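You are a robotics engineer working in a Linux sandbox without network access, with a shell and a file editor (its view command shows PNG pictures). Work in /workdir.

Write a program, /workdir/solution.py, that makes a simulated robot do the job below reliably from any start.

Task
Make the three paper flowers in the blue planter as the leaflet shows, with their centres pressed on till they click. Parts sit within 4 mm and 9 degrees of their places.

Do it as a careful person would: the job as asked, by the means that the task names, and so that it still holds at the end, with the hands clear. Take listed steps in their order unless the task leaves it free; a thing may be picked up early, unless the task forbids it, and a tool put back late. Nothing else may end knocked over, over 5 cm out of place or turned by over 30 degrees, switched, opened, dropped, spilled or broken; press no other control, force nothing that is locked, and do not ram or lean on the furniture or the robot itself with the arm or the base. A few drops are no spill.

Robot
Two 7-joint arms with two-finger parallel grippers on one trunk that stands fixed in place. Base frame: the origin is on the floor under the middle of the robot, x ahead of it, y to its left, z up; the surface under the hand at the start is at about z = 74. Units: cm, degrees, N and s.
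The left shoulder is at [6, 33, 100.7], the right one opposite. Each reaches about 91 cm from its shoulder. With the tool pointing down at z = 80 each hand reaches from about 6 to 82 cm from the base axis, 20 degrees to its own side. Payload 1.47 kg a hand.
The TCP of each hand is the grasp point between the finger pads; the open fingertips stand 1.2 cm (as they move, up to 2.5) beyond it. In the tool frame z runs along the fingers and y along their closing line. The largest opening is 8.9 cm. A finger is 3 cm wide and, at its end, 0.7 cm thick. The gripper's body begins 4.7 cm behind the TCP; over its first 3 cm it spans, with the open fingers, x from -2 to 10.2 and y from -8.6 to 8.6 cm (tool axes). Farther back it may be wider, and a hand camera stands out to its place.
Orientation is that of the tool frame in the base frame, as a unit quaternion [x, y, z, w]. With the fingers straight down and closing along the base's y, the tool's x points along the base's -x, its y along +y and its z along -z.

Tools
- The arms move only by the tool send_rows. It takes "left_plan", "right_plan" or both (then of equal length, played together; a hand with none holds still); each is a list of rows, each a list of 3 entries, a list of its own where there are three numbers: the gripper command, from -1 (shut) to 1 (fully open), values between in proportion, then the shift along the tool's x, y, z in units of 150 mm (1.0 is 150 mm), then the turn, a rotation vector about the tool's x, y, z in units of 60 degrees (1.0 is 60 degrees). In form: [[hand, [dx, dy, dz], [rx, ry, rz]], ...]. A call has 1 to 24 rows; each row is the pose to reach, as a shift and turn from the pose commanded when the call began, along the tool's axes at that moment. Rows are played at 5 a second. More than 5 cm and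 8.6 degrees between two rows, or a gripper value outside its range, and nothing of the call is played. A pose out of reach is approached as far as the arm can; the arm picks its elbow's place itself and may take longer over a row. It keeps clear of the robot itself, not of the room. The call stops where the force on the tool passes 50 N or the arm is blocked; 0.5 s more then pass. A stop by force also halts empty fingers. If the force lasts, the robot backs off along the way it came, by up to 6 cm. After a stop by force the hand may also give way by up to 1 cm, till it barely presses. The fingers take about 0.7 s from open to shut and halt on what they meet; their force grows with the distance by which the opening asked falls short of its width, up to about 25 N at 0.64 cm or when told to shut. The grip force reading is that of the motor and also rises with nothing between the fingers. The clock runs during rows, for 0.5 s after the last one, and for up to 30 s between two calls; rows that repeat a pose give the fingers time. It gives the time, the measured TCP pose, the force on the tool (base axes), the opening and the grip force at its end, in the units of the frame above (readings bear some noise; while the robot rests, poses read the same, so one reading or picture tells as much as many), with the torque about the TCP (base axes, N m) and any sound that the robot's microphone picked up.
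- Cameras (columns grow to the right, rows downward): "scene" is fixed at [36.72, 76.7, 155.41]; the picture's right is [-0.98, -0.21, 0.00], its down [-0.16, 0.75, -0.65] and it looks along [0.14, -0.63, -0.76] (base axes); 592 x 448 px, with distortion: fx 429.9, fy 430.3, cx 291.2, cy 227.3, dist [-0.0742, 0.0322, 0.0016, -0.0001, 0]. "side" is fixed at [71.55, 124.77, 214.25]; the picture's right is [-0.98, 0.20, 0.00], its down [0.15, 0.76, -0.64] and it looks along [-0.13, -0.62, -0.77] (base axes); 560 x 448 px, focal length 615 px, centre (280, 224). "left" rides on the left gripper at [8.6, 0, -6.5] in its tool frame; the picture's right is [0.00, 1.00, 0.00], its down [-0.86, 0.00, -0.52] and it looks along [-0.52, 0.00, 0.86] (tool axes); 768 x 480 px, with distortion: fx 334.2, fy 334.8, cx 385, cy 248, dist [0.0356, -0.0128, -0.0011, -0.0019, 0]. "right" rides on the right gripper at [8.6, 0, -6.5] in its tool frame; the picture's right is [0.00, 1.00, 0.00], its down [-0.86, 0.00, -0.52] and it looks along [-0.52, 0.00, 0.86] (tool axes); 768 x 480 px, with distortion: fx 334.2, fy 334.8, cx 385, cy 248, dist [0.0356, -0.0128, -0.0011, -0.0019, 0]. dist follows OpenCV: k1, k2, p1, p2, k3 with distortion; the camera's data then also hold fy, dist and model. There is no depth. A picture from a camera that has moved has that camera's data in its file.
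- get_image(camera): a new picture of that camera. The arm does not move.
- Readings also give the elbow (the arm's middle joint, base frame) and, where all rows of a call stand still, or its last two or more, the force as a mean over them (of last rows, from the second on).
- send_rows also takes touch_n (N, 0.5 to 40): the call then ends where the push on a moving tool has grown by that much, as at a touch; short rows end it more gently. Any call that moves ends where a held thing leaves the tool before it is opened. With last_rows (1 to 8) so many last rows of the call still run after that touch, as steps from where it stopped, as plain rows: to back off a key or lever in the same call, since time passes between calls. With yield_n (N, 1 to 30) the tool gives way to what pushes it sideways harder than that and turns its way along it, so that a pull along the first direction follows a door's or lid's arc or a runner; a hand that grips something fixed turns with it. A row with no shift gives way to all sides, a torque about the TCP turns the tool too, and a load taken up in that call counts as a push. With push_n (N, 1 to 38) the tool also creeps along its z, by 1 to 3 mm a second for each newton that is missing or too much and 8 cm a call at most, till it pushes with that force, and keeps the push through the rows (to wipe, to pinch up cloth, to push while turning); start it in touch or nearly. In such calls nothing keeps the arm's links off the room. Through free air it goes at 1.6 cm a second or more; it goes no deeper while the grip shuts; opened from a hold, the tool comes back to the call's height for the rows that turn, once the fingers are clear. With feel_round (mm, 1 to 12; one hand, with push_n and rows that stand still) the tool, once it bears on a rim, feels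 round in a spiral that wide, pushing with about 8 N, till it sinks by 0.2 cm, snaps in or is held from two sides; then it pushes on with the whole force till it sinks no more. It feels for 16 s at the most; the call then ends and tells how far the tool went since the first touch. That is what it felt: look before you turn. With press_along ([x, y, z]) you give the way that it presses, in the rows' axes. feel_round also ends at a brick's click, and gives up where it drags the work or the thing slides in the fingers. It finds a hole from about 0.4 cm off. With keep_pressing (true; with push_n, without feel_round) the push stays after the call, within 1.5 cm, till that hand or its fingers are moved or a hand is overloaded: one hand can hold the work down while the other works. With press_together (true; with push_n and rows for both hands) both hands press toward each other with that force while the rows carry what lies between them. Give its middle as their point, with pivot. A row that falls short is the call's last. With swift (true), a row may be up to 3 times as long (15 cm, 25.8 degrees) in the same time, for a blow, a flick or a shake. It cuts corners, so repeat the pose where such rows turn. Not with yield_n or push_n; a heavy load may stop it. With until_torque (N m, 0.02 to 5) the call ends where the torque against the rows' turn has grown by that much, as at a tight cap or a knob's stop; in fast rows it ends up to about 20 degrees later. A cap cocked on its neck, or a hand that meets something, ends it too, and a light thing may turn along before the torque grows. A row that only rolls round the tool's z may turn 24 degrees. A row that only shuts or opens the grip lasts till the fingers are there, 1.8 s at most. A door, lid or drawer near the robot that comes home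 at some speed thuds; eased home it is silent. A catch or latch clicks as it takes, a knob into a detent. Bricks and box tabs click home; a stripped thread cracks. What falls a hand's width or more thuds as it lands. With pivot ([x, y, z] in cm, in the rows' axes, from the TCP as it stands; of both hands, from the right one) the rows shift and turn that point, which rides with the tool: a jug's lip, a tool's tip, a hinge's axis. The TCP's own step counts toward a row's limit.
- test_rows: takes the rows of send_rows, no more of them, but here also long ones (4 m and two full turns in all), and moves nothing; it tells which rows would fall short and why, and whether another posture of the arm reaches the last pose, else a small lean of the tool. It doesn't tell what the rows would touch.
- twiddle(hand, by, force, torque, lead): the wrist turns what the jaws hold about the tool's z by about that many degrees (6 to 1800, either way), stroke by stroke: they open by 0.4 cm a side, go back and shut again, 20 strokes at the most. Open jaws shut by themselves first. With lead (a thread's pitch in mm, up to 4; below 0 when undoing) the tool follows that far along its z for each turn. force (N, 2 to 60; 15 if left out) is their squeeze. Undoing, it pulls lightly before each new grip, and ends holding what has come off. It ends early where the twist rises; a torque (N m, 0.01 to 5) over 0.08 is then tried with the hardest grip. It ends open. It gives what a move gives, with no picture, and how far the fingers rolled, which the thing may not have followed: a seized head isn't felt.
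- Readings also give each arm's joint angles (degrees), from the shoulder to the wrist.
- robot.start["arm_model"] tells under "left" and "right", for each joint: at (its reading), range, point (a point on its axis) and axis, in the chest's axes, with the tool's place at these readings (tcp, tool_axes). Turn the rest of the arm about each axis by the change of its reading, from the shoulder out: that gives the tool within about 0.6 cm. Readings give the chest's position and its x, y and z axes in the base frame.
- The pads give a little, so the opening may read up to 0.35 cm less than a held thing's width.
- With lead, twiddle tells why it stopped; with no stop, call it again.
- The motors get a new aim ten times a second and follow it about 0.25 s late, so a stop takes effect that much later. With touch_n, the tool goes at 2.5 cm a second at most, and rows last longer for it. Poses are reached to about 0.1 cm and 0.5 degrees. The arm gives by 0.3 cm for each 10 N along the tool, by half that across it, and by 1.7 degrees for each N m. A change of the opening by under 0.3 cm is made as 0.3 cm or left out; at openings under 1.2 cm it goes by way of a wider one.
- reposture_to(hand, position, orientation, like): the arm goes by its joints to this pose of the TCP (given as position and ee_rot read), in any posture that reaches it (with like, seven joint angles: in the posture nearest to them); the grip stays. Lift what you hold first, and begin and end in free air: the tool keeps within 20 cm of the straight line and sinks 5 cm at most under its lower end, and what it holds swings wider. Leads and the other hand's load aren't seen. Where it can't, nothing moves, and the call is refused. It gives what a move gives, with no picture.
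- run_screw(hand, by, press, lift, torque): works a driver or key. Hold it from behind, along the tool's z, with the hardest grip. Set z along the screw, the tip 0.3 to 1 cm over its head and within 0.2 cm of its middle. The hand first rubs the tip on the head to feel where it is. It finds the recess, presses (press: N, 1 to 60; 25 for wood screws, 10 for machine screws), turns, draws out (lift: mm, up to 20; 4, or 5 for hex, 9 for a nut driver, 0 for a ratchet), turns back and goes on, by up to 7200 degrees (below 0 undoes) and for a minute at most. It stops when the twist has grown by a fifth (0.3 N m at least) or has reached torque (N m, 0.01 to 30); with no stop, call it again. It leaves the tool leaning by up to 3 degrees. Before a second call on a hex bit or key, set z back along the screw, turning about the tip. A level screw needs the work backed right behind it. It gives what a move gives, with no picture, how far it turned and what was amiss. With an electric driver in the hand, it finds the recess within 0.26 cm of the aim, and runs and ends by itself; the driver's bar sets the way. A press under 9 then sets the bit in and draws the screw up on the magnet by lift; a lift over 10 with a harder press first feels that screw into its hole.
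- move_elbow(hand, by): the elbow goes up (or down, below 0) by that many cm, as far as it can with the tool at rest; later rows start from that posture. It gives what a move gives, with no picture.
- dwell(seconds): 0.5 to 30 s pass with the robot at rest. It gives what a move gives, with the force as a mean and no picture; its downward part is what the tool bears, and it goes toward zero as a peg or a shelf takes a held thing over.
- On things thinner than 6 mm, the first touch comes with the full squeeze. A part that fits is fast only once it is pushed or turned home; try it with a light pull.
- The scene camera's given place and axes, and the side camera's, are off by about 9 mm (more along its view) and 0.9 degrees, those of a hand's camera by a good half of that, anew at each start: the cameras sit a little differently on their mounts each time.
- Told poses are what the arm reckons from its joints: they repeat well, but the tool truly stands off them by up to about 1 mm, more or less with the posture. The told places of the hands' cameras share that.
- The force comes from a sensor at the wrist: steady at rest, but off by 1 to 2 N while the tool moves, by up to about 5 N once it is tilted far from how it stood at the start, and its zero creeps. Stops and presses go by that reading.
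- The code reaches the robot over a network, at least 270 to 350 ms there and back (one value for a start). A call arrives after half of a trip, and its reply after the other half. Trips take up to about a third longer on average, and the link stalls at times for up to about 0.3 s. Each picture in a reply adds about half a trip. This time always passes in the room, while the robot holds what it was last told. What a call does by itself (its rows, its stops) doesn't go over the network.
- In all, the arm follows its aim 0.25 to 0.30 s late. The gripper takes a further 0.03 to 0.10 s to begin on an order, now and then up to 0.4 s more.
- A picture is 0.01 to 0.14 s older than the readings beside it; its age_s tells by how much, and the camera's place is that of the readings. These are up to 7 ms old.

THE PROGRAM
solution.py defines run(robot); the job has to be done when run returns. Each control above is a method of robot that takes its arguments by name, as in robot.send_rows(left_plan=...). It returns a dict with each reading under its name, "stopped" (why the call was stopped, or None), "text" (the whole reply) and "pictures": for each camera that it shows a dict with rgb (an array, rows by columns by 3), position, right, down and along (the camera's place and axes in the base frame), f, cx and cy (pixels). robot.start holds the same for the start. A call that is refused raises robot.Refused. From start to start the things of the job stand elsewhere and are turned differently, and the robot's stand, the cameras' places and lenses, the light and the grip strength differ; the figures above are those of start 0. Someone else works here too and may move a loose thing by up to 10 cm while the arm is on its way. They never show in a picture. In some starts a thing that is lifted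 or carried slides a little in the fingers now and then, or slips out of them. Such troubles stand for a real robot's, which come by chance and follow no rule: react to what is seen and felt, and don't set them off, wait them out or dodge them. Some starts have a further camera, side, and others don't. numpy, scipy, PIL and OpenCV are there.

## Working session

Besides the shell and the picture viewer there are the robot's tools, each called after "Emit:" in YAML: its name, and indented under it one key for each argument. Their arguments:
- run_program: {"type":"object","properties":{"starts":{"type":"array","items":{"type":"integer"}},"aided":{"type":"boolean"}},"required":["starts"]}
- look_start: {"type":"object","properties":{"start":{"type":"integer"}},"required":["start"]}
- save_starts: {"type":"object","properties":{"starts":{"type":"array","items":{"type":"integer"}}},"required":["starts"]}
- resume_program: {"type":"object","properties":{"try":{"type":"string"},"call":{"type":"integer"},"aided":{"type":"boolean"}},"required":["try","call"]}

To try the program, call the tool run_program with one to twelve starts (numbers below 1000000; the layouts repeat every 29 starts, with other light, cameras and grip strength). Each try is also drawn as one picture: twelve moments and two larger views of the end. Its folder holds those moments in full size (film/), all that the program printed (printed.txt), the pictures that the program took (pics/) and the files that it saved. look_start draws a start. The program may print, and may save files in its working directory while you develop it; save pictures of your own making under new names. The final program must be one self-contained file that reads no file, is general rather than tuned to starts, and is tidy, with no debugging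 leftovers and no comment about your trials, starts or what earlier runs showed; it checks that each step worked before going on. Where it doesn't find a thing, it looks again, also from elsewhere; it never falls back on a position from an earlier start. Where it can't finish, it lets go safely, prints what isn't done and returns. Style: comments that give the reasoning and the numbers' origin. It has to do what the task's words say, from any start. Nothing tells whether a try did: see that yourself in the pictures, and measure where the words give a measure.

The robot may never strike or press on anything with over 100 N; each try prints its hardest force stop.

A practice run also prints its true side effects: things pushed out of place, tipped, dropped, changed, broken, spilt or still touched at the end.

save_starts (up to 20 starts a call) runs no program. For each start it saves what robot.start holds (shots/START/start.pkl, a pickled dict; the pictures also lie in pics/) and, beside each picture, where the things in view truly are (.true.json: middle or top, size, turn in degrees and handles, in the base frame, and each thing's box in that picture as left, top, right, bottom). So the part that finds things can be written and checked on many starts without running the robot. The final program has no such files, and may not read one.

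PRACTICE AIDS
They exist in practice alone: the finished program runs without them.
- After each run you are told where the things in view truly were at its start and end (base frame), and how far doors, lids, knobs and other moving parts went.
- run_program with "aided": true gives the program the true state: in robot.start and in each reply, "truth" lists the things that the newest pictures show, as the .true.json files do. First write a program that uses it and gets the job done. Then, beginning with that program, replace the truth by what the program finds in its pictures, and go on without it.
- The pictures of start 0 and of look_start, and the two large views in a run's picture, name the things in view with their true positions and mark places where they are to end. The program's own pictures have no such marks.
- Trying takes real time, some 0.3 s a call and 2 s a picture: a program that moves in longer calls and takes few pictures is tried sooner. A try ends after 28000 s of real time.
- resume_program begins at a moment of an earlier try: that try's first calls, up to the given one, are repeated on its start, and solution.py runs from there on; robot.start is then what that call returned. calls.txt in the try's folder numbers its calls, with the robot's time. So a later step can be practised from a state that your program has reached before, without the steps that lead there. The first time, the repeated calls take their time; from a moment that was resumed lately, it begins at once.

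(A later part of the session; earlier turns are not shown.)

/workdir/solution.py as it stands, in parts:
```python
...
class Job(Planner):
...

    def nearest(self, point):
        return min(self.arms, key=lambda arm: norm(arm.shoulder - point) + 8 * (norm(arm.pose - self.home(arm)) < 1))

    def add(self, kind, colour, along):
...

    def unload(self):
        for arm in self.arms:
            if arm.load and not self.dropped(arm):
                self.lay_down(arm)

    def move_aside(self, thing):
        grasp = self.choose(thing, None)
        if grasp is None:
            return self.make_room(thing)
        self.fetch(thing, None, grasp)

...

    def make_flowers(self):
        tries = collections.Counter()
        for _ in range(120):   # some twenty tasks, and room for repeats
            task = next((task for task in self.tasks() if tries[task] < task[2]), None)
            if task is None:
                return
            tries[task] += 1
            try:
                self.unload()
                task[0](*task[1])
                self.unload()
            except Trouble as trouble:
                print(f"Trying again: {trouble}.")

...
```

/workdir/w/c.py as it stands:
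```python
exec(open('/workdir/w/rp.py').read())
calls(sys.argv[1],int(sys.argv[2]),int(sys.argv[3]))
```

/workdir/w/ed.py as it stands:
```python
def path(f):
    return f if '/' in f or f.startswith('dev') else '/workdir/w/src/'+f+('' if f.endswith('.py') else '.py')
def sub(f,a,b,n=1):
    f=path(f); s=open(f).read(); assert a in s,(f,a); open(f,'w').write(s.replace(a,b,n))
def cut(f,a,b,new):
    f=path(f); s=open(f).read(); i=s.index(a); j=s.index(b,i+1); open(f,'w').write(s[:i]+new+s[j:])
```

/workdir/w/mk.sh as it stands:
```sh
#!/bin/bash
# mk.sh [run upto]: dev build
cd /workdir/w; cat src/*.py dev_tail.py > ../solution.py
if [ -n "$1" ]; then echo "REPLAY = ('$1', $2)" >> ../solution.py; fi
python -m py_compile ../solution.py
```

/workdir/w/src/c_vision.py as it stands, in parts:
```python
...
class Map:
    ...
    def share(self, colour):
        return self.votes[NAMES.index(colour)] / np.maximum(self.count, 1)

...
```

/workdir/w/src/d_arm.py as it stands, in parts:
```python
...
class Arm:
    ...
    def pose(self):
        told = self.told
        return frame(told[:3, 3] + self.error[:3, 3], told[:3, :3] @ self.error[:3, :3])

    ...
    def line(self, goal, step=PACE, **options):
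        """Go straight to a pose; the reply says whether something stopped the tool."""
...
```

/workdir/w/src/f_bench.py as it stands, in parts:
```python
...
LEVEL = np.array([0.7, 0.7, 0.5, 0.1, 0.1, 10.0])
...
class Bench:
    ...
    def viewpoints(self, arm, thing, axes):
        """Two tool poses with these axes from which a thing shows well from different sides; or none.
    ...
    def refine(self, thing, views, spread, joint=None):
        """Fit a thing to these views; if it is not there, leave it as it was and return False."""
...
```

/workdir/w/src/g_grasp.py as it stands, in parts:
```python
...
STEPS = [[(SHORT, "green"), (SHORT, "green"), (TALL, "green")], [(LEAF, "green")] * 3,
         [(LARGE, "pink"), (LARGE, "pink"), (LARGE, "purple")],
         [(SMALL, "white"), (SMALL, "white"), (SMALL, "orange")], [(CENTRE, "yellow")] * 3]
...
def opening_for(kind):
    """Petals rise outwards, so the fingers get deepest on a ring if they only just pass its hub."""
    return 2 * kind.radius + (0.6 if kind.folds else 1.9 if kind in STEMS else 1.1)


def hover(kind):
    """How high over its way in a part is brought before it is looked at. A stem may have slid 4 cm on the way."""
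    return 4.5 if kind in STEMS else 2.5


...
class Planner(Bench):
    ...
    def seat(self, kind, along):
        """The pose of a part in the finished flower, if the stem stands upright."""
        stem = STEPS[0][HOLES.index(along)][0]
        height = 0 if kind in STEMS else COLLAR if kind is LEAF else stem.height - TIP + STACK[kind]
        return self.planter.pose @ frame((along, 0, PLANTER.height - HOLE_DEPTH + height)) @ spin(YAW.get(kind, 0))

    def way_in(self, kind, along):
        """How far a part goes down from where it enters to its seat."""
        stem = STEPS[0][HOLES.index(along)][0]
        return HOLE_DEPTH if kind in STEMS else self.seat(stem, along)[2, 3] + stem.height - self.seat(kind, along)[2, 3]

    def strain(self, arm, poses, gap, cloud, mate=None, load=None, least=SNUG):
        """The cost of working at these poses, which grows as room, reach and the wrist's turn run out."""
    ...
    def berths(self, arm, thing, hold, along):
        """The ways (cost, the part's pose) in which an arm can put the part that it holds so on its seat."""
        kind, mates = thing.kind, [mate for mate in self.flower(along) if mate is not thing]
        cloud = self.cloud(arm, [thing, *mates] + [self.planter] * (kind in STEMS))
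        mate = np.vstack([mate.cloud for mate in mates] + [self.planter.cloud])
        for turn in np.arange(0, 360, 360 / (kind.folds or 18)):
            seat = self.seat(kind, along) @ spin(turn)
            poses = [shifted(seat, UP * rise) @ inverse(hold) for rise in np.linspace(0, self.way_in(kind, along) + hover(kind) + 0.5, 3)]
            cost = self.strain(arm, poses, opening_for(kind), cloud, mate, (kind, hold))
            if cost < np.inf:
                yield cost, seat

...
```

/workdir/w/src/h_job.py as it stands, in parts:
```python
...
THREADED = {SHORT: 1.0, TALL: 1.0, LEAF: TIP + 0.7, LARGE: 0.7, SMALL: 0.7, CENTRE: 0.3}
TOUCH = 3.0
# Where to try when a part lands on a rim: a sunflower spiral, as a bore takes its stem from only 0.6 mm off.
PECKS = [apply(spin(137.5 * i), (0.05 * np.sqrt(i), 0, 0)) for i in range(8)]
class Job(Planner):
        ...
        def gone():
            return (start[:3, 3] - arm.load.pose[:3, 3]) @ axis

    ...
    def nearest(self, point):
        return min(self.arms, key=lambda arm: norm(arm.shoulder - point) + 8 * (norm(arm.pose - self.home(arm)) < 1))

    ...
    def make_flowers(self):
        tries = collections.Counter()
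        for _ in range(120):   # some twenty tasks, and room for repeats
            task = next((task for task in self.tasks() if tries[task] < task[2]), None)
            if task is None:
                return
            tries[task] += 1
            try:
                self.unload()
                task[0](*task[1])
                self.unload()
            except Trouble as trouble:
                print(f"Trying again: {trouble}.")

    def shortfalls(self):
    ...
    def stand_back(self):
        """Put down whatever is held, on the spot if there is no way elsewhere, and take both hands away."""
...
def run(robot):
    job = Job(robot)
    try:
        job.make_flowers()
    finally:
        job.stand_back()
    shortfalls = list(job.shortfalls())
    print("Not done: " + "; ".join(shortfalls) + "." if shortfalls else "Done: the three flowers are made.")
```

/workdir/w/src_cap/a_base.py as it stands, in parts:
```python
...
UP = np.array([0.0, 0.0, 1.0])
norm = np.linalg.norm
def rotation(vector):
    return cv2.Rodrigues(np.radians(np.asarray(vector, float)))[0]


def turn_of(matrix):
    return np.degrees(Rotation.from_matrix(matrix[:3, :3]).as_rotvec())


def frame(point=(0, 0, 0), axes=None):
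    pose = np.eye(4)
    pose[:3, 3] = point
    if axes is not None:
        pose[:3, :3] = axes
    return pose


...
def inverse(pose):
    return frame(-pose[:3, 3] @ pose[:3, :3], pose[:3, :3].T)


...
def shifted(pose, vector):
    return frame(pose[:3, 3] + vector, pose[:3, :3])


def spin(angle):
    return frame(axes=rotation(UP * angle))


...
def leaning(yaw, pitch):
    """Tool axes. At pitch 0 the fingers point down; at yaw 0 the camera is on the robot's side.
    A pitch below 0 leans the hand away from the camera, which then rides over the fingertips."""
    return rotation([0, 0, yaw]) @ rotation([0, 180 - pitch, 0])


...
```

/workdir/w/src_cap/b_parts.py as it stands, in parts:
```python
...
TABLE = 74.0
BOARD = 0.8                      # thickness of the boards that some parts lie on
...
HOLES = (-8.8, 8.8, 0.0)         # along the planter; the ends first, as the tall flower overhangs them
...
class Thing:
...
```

Emit:
resume_program:
  try: "064_start97"
  call: 586
  aided: true

```text
start 97: the program ran to its end; ended at 1819 s after 322 calls; force stops 0; side effects: none; picture: runs/067_start97/film.png
truly, at the start (base frame, cm): flower planter middle [50.5, 6.8, 76.3], turned -99.0 degrees; short stem middle [49.9, 28.5, 81.6], turned 90.0 degrees; leaf pair middle [84.0, -28.7, 74.7], turned 12.0 degrees; large petal ring middle [37.1, 32.0, 74.7], turned -157.0 degrees; small petal ring middle [56.5, -19.4, 75.4], turned -11.0 degrees; tall stem middle [71.1, 28.5, 83.6], turned 90.0 degrees; leaf pair middle [59.1, -29.1, 75.5], turned 126.0 degrees; large petal ring middle [71.1, 39.5, 75.5], turned 90.0 degrees; small petal ring middle [39.2, -18.7, 74.6], turned -40.0 degrees; short stem middle [60.5, 28.5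, 81.6], turned 90.0 degrees; leaf pair middle [49.0, -37.4, 74.7], turned -155.0 degrees; large petal ring middle [60.5, 39.5, 75.5], turned 90.0 degrees; small petal ring middle [70.2, -14.5, 75.4], turned 30.0 degrees; flower centre middle [58.8, -0.1, 74.8], turned 125.0 degrees; flower centre middle [58.5, -8.5, 75.6], turned 133.0 degrees; flower centre middle [72.1, 6.0, 74.8], turned -172.0 degrees
truly, at the end (base frame, cm): flower planter middle [42.5, 11.1, 76.3], turned -96.0 degrees; short stem middle [41.6, 2.3, 82.0], turned 114.0 degrees; leaf pair middle [42.5, 11.1, 81.2], turned 124.0 degrees; large petal ring middle [41.6, 2.4, 86.4], turned 174.0 degrees; small petal ring middle [41.5, 2.3, 87.5], turned 84.0 degrees; tall stem middle [42.5, 11.1, 84.0], turned 85.0 degrees; leaf pair middle [43.4, 19.9, 81.2], turned -61.0 degrees; large petal ring middle [42.5, 11.1, 90.4], turned 76.0 degrees; small petal ring middle [42.6, 11.1, 91.5], turned 24.0 degrees; short stem middle [43.4, 19.9, 82.0], turned 56.0 degrees; leaf pair middle [41.6, 2.3, 81.2], turned -62.0 degrees; large petal ring middle [43.4, 19.8, 86.4], turned -87.0 degrees; small petal ring middle [43.4, 19.9, 87.5], turned 142.0 degrees; flower centre middle [58.8, -0.1, 74.8], turned 125.0 degrees; flower centre middle [58.5, -8.5, 75.6], turned 134.0 degrees; flower centre middle [72.1, 6.0, 74.8], turned -172.0 degrees
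The orange small ring slipped from the fingers.
The orange small ring slipped from the fingers.
Trying again: test drop.
Trying again: no drop.
The orange small ring slipped from the fingers.
Trying again: test drop.
Trying again: the fingers did not get hold of the orange small ring.
cut short
calls 908 cpu 55
```

```bash
cd /workdir/w; grep -v "FAILED\|^$\|make_out\|purple\|find_way" ../runs/067_start97/log.txt | sed 's/refine: //; s/  */ /g; s/orange small ring/osr/' | uniq | cut -c1-140 | head -70
```

```text
DROPPING osr [43.5 11.18 92.87] 67.86384019636037 [0.92 0.08 0.38]
The osr slipped from the fingers.
LANDED [([41.5, 2.3, 87.5], 0), ([43.3, 11.4, 92.5], 78), ([43.4, 19.9, 87.5], 0)]
[601] fell_home: False
[643] 4v osr [42.79 11.36 92.48] y82 t78 mf 0.07 | err [0.12 0.06 0.12] yaw 21 tilt 78
[643] choose: osr [43. 11.] cost 15.7 left (175, 32) False
[650] 2v osr [42.72 11.28 92.53] y80 t78 mf 0.09 | err [ 0.04 -0.02 0.17] yaw 19 tilt 78
[650] choose: osr [43. 11.] cost 15.0 left (180, 32) False
[653] 1v osr [42.86 11.32 92.52] y81 t77 mf 0.09 | err [0.18 0.03 0.17] yaw 20 tilt 78
[657] take: gap 1.52 above plan 0.05 F [-0.4 0. 0.7]
[659] 1v osr [42.84 11.26 95.45] y73 t77 mf 0.13 | err [ 0.18 -0.04 0.09] yaw 12 tilt 78
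[659] 1v osr [42.84 11.26 95.5 ] y77 t80 mf 0.13 | err [ 0.18 -0.04 0.11] yaw 16 tilt 78
[659] check_hold: waist [-1.17 0.11 2.52] lean -45.2 roll -0.0 gap 1.52
[669] 2v osr [ 37.99 -16.04 74.07] y36 t0 mf 0.02 | err [0.08 0.06 0.12] yaw 0 tilt 0
[669] lay_down: done
[669] choose: osr [ 38. -16.] cost 1.5 left (150, -25) True
[680] 2v osr [ 37.99 -16.04 74.04] y36 t1 mf 0.03 | err [0.08 0.05 0.09] yaw 0 tilt 0
[680] choose: osr [ 38. -16.] cost 1.6 left (150, -25) True
[682] 1v osr [ 37.98 -16.05 74.07] y36 t1 mf 0.03 | err [0.08 0.05 0.12] yaw 0 tilt 0
[686] take: gap 1.6 above plan 0.11 F [-0.5 0.6 1.3]
[688] 1v osr [ 37.88 -16.22 77.06] y36 t0 mf 0.04 | err [ 0.08 -0.02 0.11] yaw -0 tilt 1
[688] 1v osr [ 37.72 -16.11 76.74] y36 t7 mf 0.04 | err [-0.02 0.04 -0.22] yaw -0 tilt 1
[688] check_hold: waist [-1.22 0.04 2.43] lean -25.0 roll 0.1 gap 1.6
DROPPING osr [43.52 11.21 92.72] 71.8801048551824 [ 0.93 -0.17 0.31]
The osr slipped from the fingers.
LANDED [([41.5, 2.3, 87.5], 0), ([43.3, 10.8, 92.6], 71), ([43.4, 19.9, 87.5], 0)]
Trying again: test drop.
[702] fell_home: False
[723] 2v osr [42.83 10.97 92.38] y34 t71 mf 0.10 | err [ 0.13 0.05 -0.01] yaw -1 tilt 71
[723] choose: osr [43. 11.] cost 15.0 left (180, 15) False
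[728] 2v osr [42.77 10.89 92.38] y40 t73 mf 0.04 | err [ 0.08 -0.04 -0.03] yaw 5 tilt 71
[728] choose: osr [43. 11.] cost 13.7 left (175, 32) False
[731] 1v osr [42.71 10.89 92.4 ] y38 t73 mf 0.07 | err [ 0.02 -0.04 -0.01] yaw 3 tilt 71
[735] take: gap 1.52 above plan 0.02 F [-0.8 0.2 0.3]
[737] 1v osr [42.65 10.8 95.46] y49 t73 mf 0.29 | err [ 0.07 -0.05 0.05] yaw 1 tilt 71
[737] 1v osr [42.7 10.78 95.49] y54 t75 mf 0.29 | err [ 0.13 -0.06 0.05] yaw 6 tilt 71
[737] check_hold: waist [-1.24 0.04 2.37] lean -40.4 roll -0.1 gap 1.52
[747] 2v osr [ 38.08 -15.99 74.07] y-7 t1 mf 0.03 | err [ 0.07 -0. 0.12] yaw 1 tilt 0
[747] lay_down: done
[747] choose: osr [ 38. -16.] cost 1.9 left (60, -25) True
[757] 2v osr [ 38.06 -15.98 73.98] y-7 t0 mf 0.04 | err [0.06 0.02 0.03] yaw 1 tilt 0
[757] choose: osr [ 38. -16.] cost 1.7 left (165, -25) True
[763] 2v osr [ 38.05 -15.99 74.05] y-7 t0 mf 0.02 | err [0.05 0.01 0.1 ] yaw 1 tilt 0
[763] choose: osr [ 38. -16.] cost 1.7 left (165, -25) True
[765] 1v osr [ 38.04 -16.01 74.06] y-8 t0 mf 0.03 | err [ 0.04 -0.01 0.11] yaw 0 tilt 0
[769] take: gap 1.56 above plan 0.05 F [-0.2 0.3 0.3]
[771] 1v osr [ 37.98 -16.07 77.04] y-8 t1 mf 0.06 | err [-0.01 0.03 0.09] yaw -1 tilt 0
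[771] 1v osr [ 37.75 -15.98 76.61] y-8 t8 mf 0.05 | err [-0.17 0.09 -0.35] yaw -1 tilt 0
[771] check_hold: waist [-1.21 0.02 2.42] lean -25.8 roll 0.0 gap 1.56
NO DROP left
Trying again: no drop.
[780] 2v osr [ 38.03 -16.06 74.07] y-21 t1 mf 0.03 | err [0.03 0.04 0.12] yaw -0 tilt 0
[780] lay_down: done
[780] choose: osr [ 38. -16.] cost 1.7 left (150, -25) True
[790] 2v osr [ 38.02 -16.07 74.06] y-21 t1 mf 0.03 | err [0.01 0.03 0.11] yaw -0 tilt 0
[790] choose: osr [ 38. -16.] cost 1.7 left (150, -25) True
[792] 1v osr [ 37.98 -16.09 74.08] y-21 t1 mf 0.04 | err [-0.03 0.01 0.13] yaw -0 tilt 0
[796] take: gap 1.56 above plan 0.06 F [-0.6 0.6 2.4]
[798] 1v osr [ 37.9 -16.12 76.96] y-22 t0 mf 0.03 | err [-0. -0.01 0.11] yaw -1 tilt 0
[798] 1v osr [ 37.74 -15.99 76.6 ] y-22 t6 mf 0.03 | err [-0.11 0.06 -0.25] yaw -1 tilt 0
[798] check_hold: waist [-1.21 0.03 2.43] lean -24.9 roll 0.0 gap 1.56
DROPPING osr [43.5 11.19 92.71] 65.3234296494433 [0.85 0.31 0.42]
The osr slipped from the fingers.
LANDED [([41.5, 2.3, 87.5], 0), ([43.6, 11.1, 92.4], 67), ([43.4, 19.9, 87.5], 0)]
Trying again: test drop.
[813] fell_home: False
[834] 2v osr [43.12 11.01 92.24] y51 t67 mf 0.08 | err [0.09 0.09 0.09] yaw 1 tilt 67
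[834] choose: osr [44. 11.] cost 15.9 left (180, 15) False
[839] 2v osr [43.08 10.92 92.35] y49 t67 mf 0.06 | err [0.05 0.02 0.2 ] yaw -1 tilt 67
[839] choose: osr [44. 11.] cost 15.9 left (180, 15) False
```

```bash
cd /workdir/w; grep -v "FAILED\|^$\|make_out\|purple\|find_way" ../runs/067_start97/log.txt | sed 's/refine: //; s/  */ /g; s/orange small ring/osr/' | uniq | cut -c1-140 | sed -n 71,90p; python c.py 067_start97 842 848
```

```text
[842] 1v osr [43.13 10.98 92.32] y50 t67 mf 0.02 | err [0.09 0.08 0.17] yaw 0 tilt 67
Trying again: the fingers did not get hold of the osr.
[849] choose: osr [44. 11.] cost 19.0 left (180, 15) False
[855] 2v osr [43.01 11.57 92.13] y76 t64 mf 0.09 | err [-0.02 0.02 0.11] yaw 2 tilt 63
[855] choose: osr [44. 12.] cost 15.9 left (210, 15) False
[857] 1v osr [43.11 11.61 92.13] y75 t64 mf 0.03 | err [0.07 0.07 0.11] yaw 1 tilt 63
[861] take: gap 1.48 above plan 0.03 F [-0.2 0. 0.8]
[863] 1v osr [43.12 11.51 95.11] y83 t63 mf 0.05 | err [0.12 0.11 0.1 ] yaw 6 tilt 61
[863] 1v osr [43.03 11.47 95.01] y80 t61 mf 0.04 | err [0.03 0.05 0.03] yaw 3 tilt 61
[863] check_hold: waist [-1.19 -0.08 2.48] lean -48.0 roll 0.1 gap 1.48
[874] 2v osr [ 38.15 -15.89 74.02] y31 t1 mf 0.02 | err [0.05 0. 0.07] yaw 1 tilt 0
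[874] lay_down: done
[874] choose: osr [ 38. -16.] cost 1.5 left (150, -25) True
[884] 2v osr [ 38.14 -15.87 74.07] y31 t1 mf 0.02 | err [0.03 0.03 0.12] yaw 1 tilt 0
[884] choose: osr [ 38. -16.] cost 1.5 left (150, -25) True
[886] 1v osr [ 38.12 -15.88 74.08] y31 t1 mf 0.05 | err [0.01 0.01 0.13] yaw 1 tilt 0
[890] take: gap 1.52 above plan 0.03 F [-0.6 -0.1 0.8]
[892] 1v osr [ 38.24 -16.01 77.15] y41 t0 mf 0.04 | err [ 0.04 -0.01 0.1 ] yaw -1 tilt 0
[892] 1v osr [ 38.1 -15.92 76.86] y41 t5 mf 0.03 | err [-0.06 0.04 -0.2 ] yaw -1 tilt 0
[892] check_hold: waist [-1.07 0.03 2.48] lean -25.5 roll -0.0 gap 1.48
842 get_image 905_left.png
843 send_rows left 1 {} [46.66, 11.6, 100.2] J [30, 8, -6, 100, 7, 86, 23] F [-0.3, -0.1, 0.8] gap 2.2  
844 send_rows left 13 {'touch_n': 3.0} [46.74, 11.69, 95.26] J [30, 10, -6, 106, 7, 78, 22] F [-0.5, 0.2, 0.5] gap 2.2  
845 send_rows left 14 {'touch_n': 2.0} [45.55, 11.27, 94.8] J [31, 8, -5, 109, 7, 77, 23] F [-0.4, 0.1, 0.6] gap 2.2  
846 send_rows left 2 {} [45.57, 11.28, 94.8] J [31, 8, -5, 109, 7, 77, 23] F [-0.6, 0.0, 0.7] gap 0.0  
847 send_rows left 2 {} [45.56, 11.28, 94.81] J [31, 8, -5, 109, 7, 77, 23] F [-0.6, 0.2, 0.2] gap 2.2  
848 send_rows left 4 {} [46.75, 11.66, 95.3] J [30, 10, -6, 106, 7, 78, 22] F [-0.2, -0.2, 0.3] gap 2.2  
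```

```bash
cd /workdir/w; cat src/*.py > /tmp/all.py; cat dead.py; python dead.py; python -m pyflakes /tmp/all.py 2>&1 | head; awk 'length>125{print FILENAME":"FNR": "length}' src/*.py; grep -n -i "trial\|start [0-9]\|earlier\|debug\|run [0-9]\|TODO\|truth" /tmp/all.py
```

```text
exec(open('rp.py').read())
R=load_rec('032_start17'); A=[S['n'] for S in R['snaps'] if S['what']=='add']
def probe(job,kind,pose):
    t=Thing(kind,'x',pose); keep=job.things
    job.things=[u for u in keep if u.flower is not None or u is job.planter or u.kind is SOCKET]+[t]
    r=next(job.grasps(t,least=SNUG/2),None) is not None
    job.things=keep; return r
for name,kind,n,flip in (('centre',CENTRE,A[14],0),('centre inv',CENTRE,A[14],180),('small',SMALL,A[11],0),('large',LARGE,A[8],0),('leaf',LEAF,A[5],0)):
    job,_,_,_=state(R,n,'add'); P=job.planter.pose; s=''
    for side in (1,-1):
        for along in (0,6):
            for d in (1.1,1.8,2.7,4,5.5,7.5):
                if d<(kind.span if kind is not LEAF else 1.1): s+=' '; continue
                pose=P@frame((along,side*(2.7+d),kind.height*(flip>0)),rotation([flip,0,0]))
                s+='.' if probe(job,kind,pose) else 'X'
            s+='|'
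    print('%-11s'%name,s,flush=True)
print(apply(P,(0,5,0)))
centre      X.....|X.....|XX....|XX....|
centre inv  X.....|X.....|X.....|X.....|
small         ....|  ....|  ....|  ....|
large          ...|   ...|   ...|   ...|
leaf        XX....|XX....|XX....|XX....|
[45.27  3.34 74.  ]
python3.13: No module named pyflakes
src/f_bench.py:157: 127
src/f_bench.py:235: 130
src/f_bench.py:259: 136
src/f_bench.py:324: 126
src/g_grasp.py:135: 138
src/g_grasp.py:176: 136
src/g_grasp.py:228: 127
src/g_grasp.py:257: 127
src/h_job.py:182: 129
src/h_job.py:310: 129
467:                          key=lambda trial: norm(trial[0]))
```

```bash
cd /workdir/w; cat > unused.py <<'E'
import ast,re,collections
s=open('/tmp/all.py').read(); t=ast.parse(s)
words=collections.Counter()
for n in ast.walk(t):
    if isinstance(n,ast.Name) and isinstance(n.ctx,ast.Load): words[n.id]+=1
    if isinstance(n,ast.Attribute) and isinstance(n.ctx,ast.Load): words[n.attr]+=1
for n in ast.walk(t):
    if isinstance(n,(ast.FunctionDef,ast.ClassDef)) and not words[n.name] and not n.name.startswith('__'): print('def',n.name)
    if isinstance(n,ast.Attribute) and isinstance(n.ctx,ast.Store) and not words[n.attr]: print('attr',n.attr)
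    if isinstance(n,ast.FunctionDef):
        st={m.id for m in ast.walk(n) if isinstance(m,ast.Name) and isinstance(m.ctx,ast.Store)}|{a.arg for a in n.args.args}
        ld={m.id for m in ast.walk(n) if isinstance(m,ast.Name) and isinstance(m.ctx,ast.Load)}
        if st-ld-{'_','self'}: print(n.name,st-ld-{'_','self'})
for n in t.body:
    if isinstance(n,ast.Assign):
        for m in ast.walk(n):
            if isinstance(m,ast.Name) and isinstance(m.ctx,ast.Store) and not words[m.id]: print('const',m.id)
    if isinstance(n,(ast.Import,ast.ImportFrom)):
        for a in n.names:
            if not words[a.asname or a.name]: print('import',a.name)
E
python unused.py; for x in f_bench:157 f_bench:235 f_bench:259 f_bench:324 g_grasp:135 g_grasp:176 g_grasp:228 g_grasp:257 h_job:182 h_job:310; do sed -n "${x#*:}p" src/${x%:*}.py; done
```

```text
def run
find_fallen_stems {'count'}
review {'occasion'}
                poses = sorted(self.viewpoints(arm, thing, leaning(yaw + turn, pitch)), key=lambda pose: norm(pose - arm.pose))
            ways += [(turn_of(spin(yaw)[:3, :3] @ rotation([90, 0, 0])), LEVEL * [1, 1, 1, 1, 1, 3]) for yaw in range(0, 360, 60)]
        return self.refine(thing, views, spread, frame(thing.middle)) and not (thing.sunk and abs(thing.pose[2, 3] - TABLE - BOARD) > 1)
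        blobs, count = ndimage.label([(level.share("green") > 0.7) & (level.count > 1) for level in maps], np.ones((3, 3, 3)))
            poses = [shifted(seat, UP * rise) @ inverse(hold) for rise in np.linspace(0, self.way_in(kind, along) + hover(kind) + 0.5, 3)]
        self.things += [Thing(kind, colour, self.seat(kind, along)) for step in STEPS[:3] for along, (kind, colour) in zip(HOLES, step)]
        for arm, yaw, pitch, roll in itertools.product(self.arms, range(0, 360, 10), (15, 0, -15, -35), (0, 33, -33, 48, -48)):
                cost = self.strain(arm, [pose, shifted(pose, 6 * UP)], opening_for(thing.kind), cloud, load=(thing.kind, hold))
            if end > gone() + 0.05 and arm.line(shifted(start, -axis * end) @ inverse(arm.hold), step, touch_n=force)["stopped"]:
            options.append((cost + norm(centre.middle - arm.shoulder) / 30 + (arm is not self.nearest(centre.middle)), arm, yaw))
```

```bash
cd /workdir/w; cat > e10.py <<'E'
from ed import *
sub('f_bench','''                poses = sorted(self.viewpoints(arm, thing, leaning(yaw + turn, pitch)), key=lambda pose: norm(pose - arm.pose))
''','''                poses = self.viewpoints(arm, thing, leaning(yaw + turn, pitch))
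                poses = sorted(poses, key=lambda pose: norm(pose - arm.pose))
''')
sub('f_bench','''            ways += [(turn_of(spin(yaw)[:3, :3] @ rotation([90, 0, 0])), LEVEL * [1, 1, 1, 1, 1, 3]) for yaw in range(0, 360, 60)]
''','''            ways += [(turn_of(rotation(UP * yaw) @ rotation([90, 0, 0])), LEVEL * [1, 1, 1, 1, 1, 3])
                     for yaw in range(0, 360, 60)]
''')
sub('f_bench','''        return self.refine(thing, views, spread, frame(thing.middle)) and not (thing.sunk and abs(thing.pose[2, 3] - TABLE - BOARD) > 1)
''','''        found = self.refine(thing, views, spread, frame(thing.middle))
        return found and not (thing.sunk and abs(thing.pose[2, 3] - TABLE - BOARD) > 1)
''')
sub('f_bench','''        blobs, count = ndimage.label([(level.share("green") > 0.7) & (level.count > 1) for level in maps], np.ones((3, 3, 3)))
''','''        green = [(level.share("green") > 0.7) & (level.count > 1) for level in maps]
        blobs = ndimage.label(green, np.ones((3, 3, 3)))[0]
''')
sub('g_grasp','''        for turn in np.arange(0, 360, 360 / (kind.folds or 18)):
''','''        rises = np.linspace(0, self.way_in(kind, along) + hover(kind) + 0.5, 3)
        for turn in np.arange(0, 360, 360 / (kind.folds or 18)):
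''')
sub('g_grasp','''for rise in np.linspace(0, self.way_in(kind, along) + hover(kind) + 0.5, 3)]''','for rise in rises]')
sub('g_grasp','''        self.things += [Thing(kind, colour, self.seat(kind, along)) for step in STEPS[:3] for along, (kind, colour) in zip(HOLES, step)]
''','''        self.things += [Thing(kind, colour, self.seat(kind, along))
                        for step in STEPS[:3] for along, (kind, colour) in zip(HOLES, step)]
''')
sub('g_grasp','''        for arm, yaw, pitch, roll in itertools.product(self.arms, range(0, 360, 10), (15, 0, -15, -35), (0, 33, -33, 48, -48)):
''','''        leans = itertools.product(self.arms, range(0, 360, 10), (15, 0, -15, -35), (0, 33, -33, 48, -48))
        for arm, yaw, pitch, roll in leans:
''')
sub('g_grasp','''                cost = self.strain(arm, [pose, shifted(pose, 6 * UP)], opening_for(thing.kind), cloud, load=(thing.kind, hold))
''','''                poses = [pose, shifted(pose, 6 * UP)]
                cost = self.strain(arm, poses, opening_for(thing.kind), cloud, load=(thing.kind, hold))
''')
sub('h_job','''            if end > gone() + 0.05 and arm.line(shifted(start, -axis * end) @ inverse(arm.hold), step, touch_n=force)["stopped"]:
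''','''            goal = shifted(start, -axis * end) @ inverse(arm.hold)
            if end > gone() + 0.05 and arm.line(goal, step, touch_n=force)["stopped"]:
''')
sub('h_job','''            options.append((cost + norm(centre.middle - arm.shoulder) / 30 + (arm is not self.nearest(centre.middle)), arm, yaw))
''','''            cost += norm(centre.middle - arm.shoulder) / 30 + (arm is not self.nearest(centre.middle))
            options.append((cost, arm, yaw))
''')
sub('c_vision','key=lambda trial: norm(trial[0]))','key=lambda option: norm(option[0]))')
sub('h_job','''            except Trouble as trouble:
                print(f"Trying again: {trouble}.")
''','''            except (Trouble, ValueError) as trouble:   # the second: a fit or a choice had nothing to go on
                print(f"Trying again: {trouble}.")
''')
sub('h_job','''        job.make_flowers()
    finally:
        job.stand_back()
''','''        job.make_flowers()
    except Exception as error:   # whatever has gone wrong, the hands must still let go and the state be told
        print(f"Giving up: {error!r}.")
    job.stand_back()
''')
sub('h_job','''TOUCH = 3.0
''','''TOUCH = 3.0   # just over the 1 to 2 N by which the force reading is off while the tool moves
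''')
E
python e10.py; cat src/*.py > /tmp/all.py; python unused.py; awk 'length>125{print FILENAME":"FNR": "length}' src/*.py; ./mk.sh; sed -n 1,48p src/h_job.py
```

```text
def run
review {'occasion'}
# ---------------------------------------------------------------- the job

# How far a part in the fingers may be off: along the jaws, across them and along its axis, and about these.
FIRM = np.array([0.1, 0.08, 0.04, 0.2, 0.3, 3.0])
SLID = np.array([0.5, 0.3, 0.3, 1, 6, 16.0])
NOISE = 25.0   # so much of a fit's cost may come from the blur and grain of a picture
PLANTED = np.array([0.15, 0.15, 0.15, 2, 2, 6.0])   # a stem may lean in its hole by 2.6 degrees
# From this depth on a part is past the last rim that it can land on, and falls home if it is let go.
THREADED = {SHORT: 1.0, TALL: 1.0, LEAF: TIP + 0.7, LARGE: 0.7, SMALL: 0.7, CENTRE: 0.3}
TOUCH = 3.0   # just over the 1 to 2 N by which the force reading is off while the tool moves
# Where to try when a part lands on a rim: a sunflower spiral, as a bore takes its stem from only 0.6 mm off.
PECKS = [apply(spin(137.5 * i), (0.05 * np.sqrt(i), 0, 0)) for i in range(8)]


class Job(Planner):

    def check_hold(self, arm):
        """See that the load is still in the fingers, and measure how it sits there. One picture tells
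        little of a tilt, so the part counts as sitting as it was grasped unless it has plainly slid."""
        self.check_grip(arm)
        thing, view = arm.load, self.look(arm)
        believed, jaws = view.tool @ arm.grasped, view.tool[:3, 1]
        across = np.cross(jaws, believed[:3, 2]) / norm(np.cross(jaws, believed[:3, 2]))
        axes = np.column_stack([across, np.cross(believed[:3, 2], across), believed[:3, 2]])
        joint = frame(apply(believed, waist(thing.kind)), axes)
        # A stem can slide a long way through the fingers, down to its tip.
        slides = range(6) if thing.kind in STEMS else () if thing.kind is CENTRE else (0,)
        guesses = [(0, FIRM)] + [(slid, SLID) for slid in slides]
        best = np.inf
        for slid, spread in guesses:
            thing.pose = believed @ frame(-UP * slid)
            if best > NOISE and self.refine(thing, [view], spread, joint):
                cost = thing.cost if spread is FIRM else 2 * thing.cost + NOISE   # a looser fit always gains a little
                if cost < best:
                    best, arm.hold = cost, inverse(view.tool) @ thing.pose
                    arm.grasped = arm.grasped if spread is FIRM else arm.hold
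        thing.pose = arm.pose @ arm.hold
        if best == np.inf:
            raise Trouble(f"the {thing} is not seen in the fingers")

    def rise(self, arm, height, step=1.0):
        """Go straight up, as far as the arm reaches."""
        for part in (1, 0.75, 0.5, 0.25):
            joints = arm.solve(shifted(arm.pose, UP * height * part))
            if joints is not None and joints[3] > min(arm.joints[3] - 3, BENT):
                return arm.move(shifted(arm.pose, UP * height * part), step)

    def let_go(self, arm, height):
```

```bash
cd /workdir/w; cat > e11.py <<'E'
from ed import *
sub('h_job','''class Job(Planner):

''','''class Job(Planner):
    """The handling itself, and the order in which it is done."""

''')
sub('h_job','''    def nearest(self, point):
''','''    def nearest(self, point):
        """The arm to use at a point. One that is already out is preferred, as that saves a change of arms."""
''')
sub('h_job','''    def unload(self):
''','''    def unload(self):
        """Lay down whatever a task has left in the fingers, so that each task begins with empty hands."""
''')
sub('h_job','''    def move_aside(self, thing):
''','''    def move_aside(self, thing):
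        """Pick up a part that is in the way or hard to get at; unload then lays it in the open."""
''')
sub('h_job','''    def make_flowers(self):
''','''    def make_flowers(self):
        """Do the first open task, again and again. The tasks follow from the state, so a mishap only adds to them."""
''')
E
python e11.py; ./mk.sh; cp -r src src_bak10; tail -3 ../solution.py | cut -c1-80
```

```text
    print('calls', ROBOT.n, 'cpu %.0f' % time.process_time())
    ROBOT.save(); text = sys.stdout.getvalue(); sys.stdout = out; open('log.txt'
    print('\n'.join(l[:75] for l in text.split('\n') if l.startswith(('Trying', 
```

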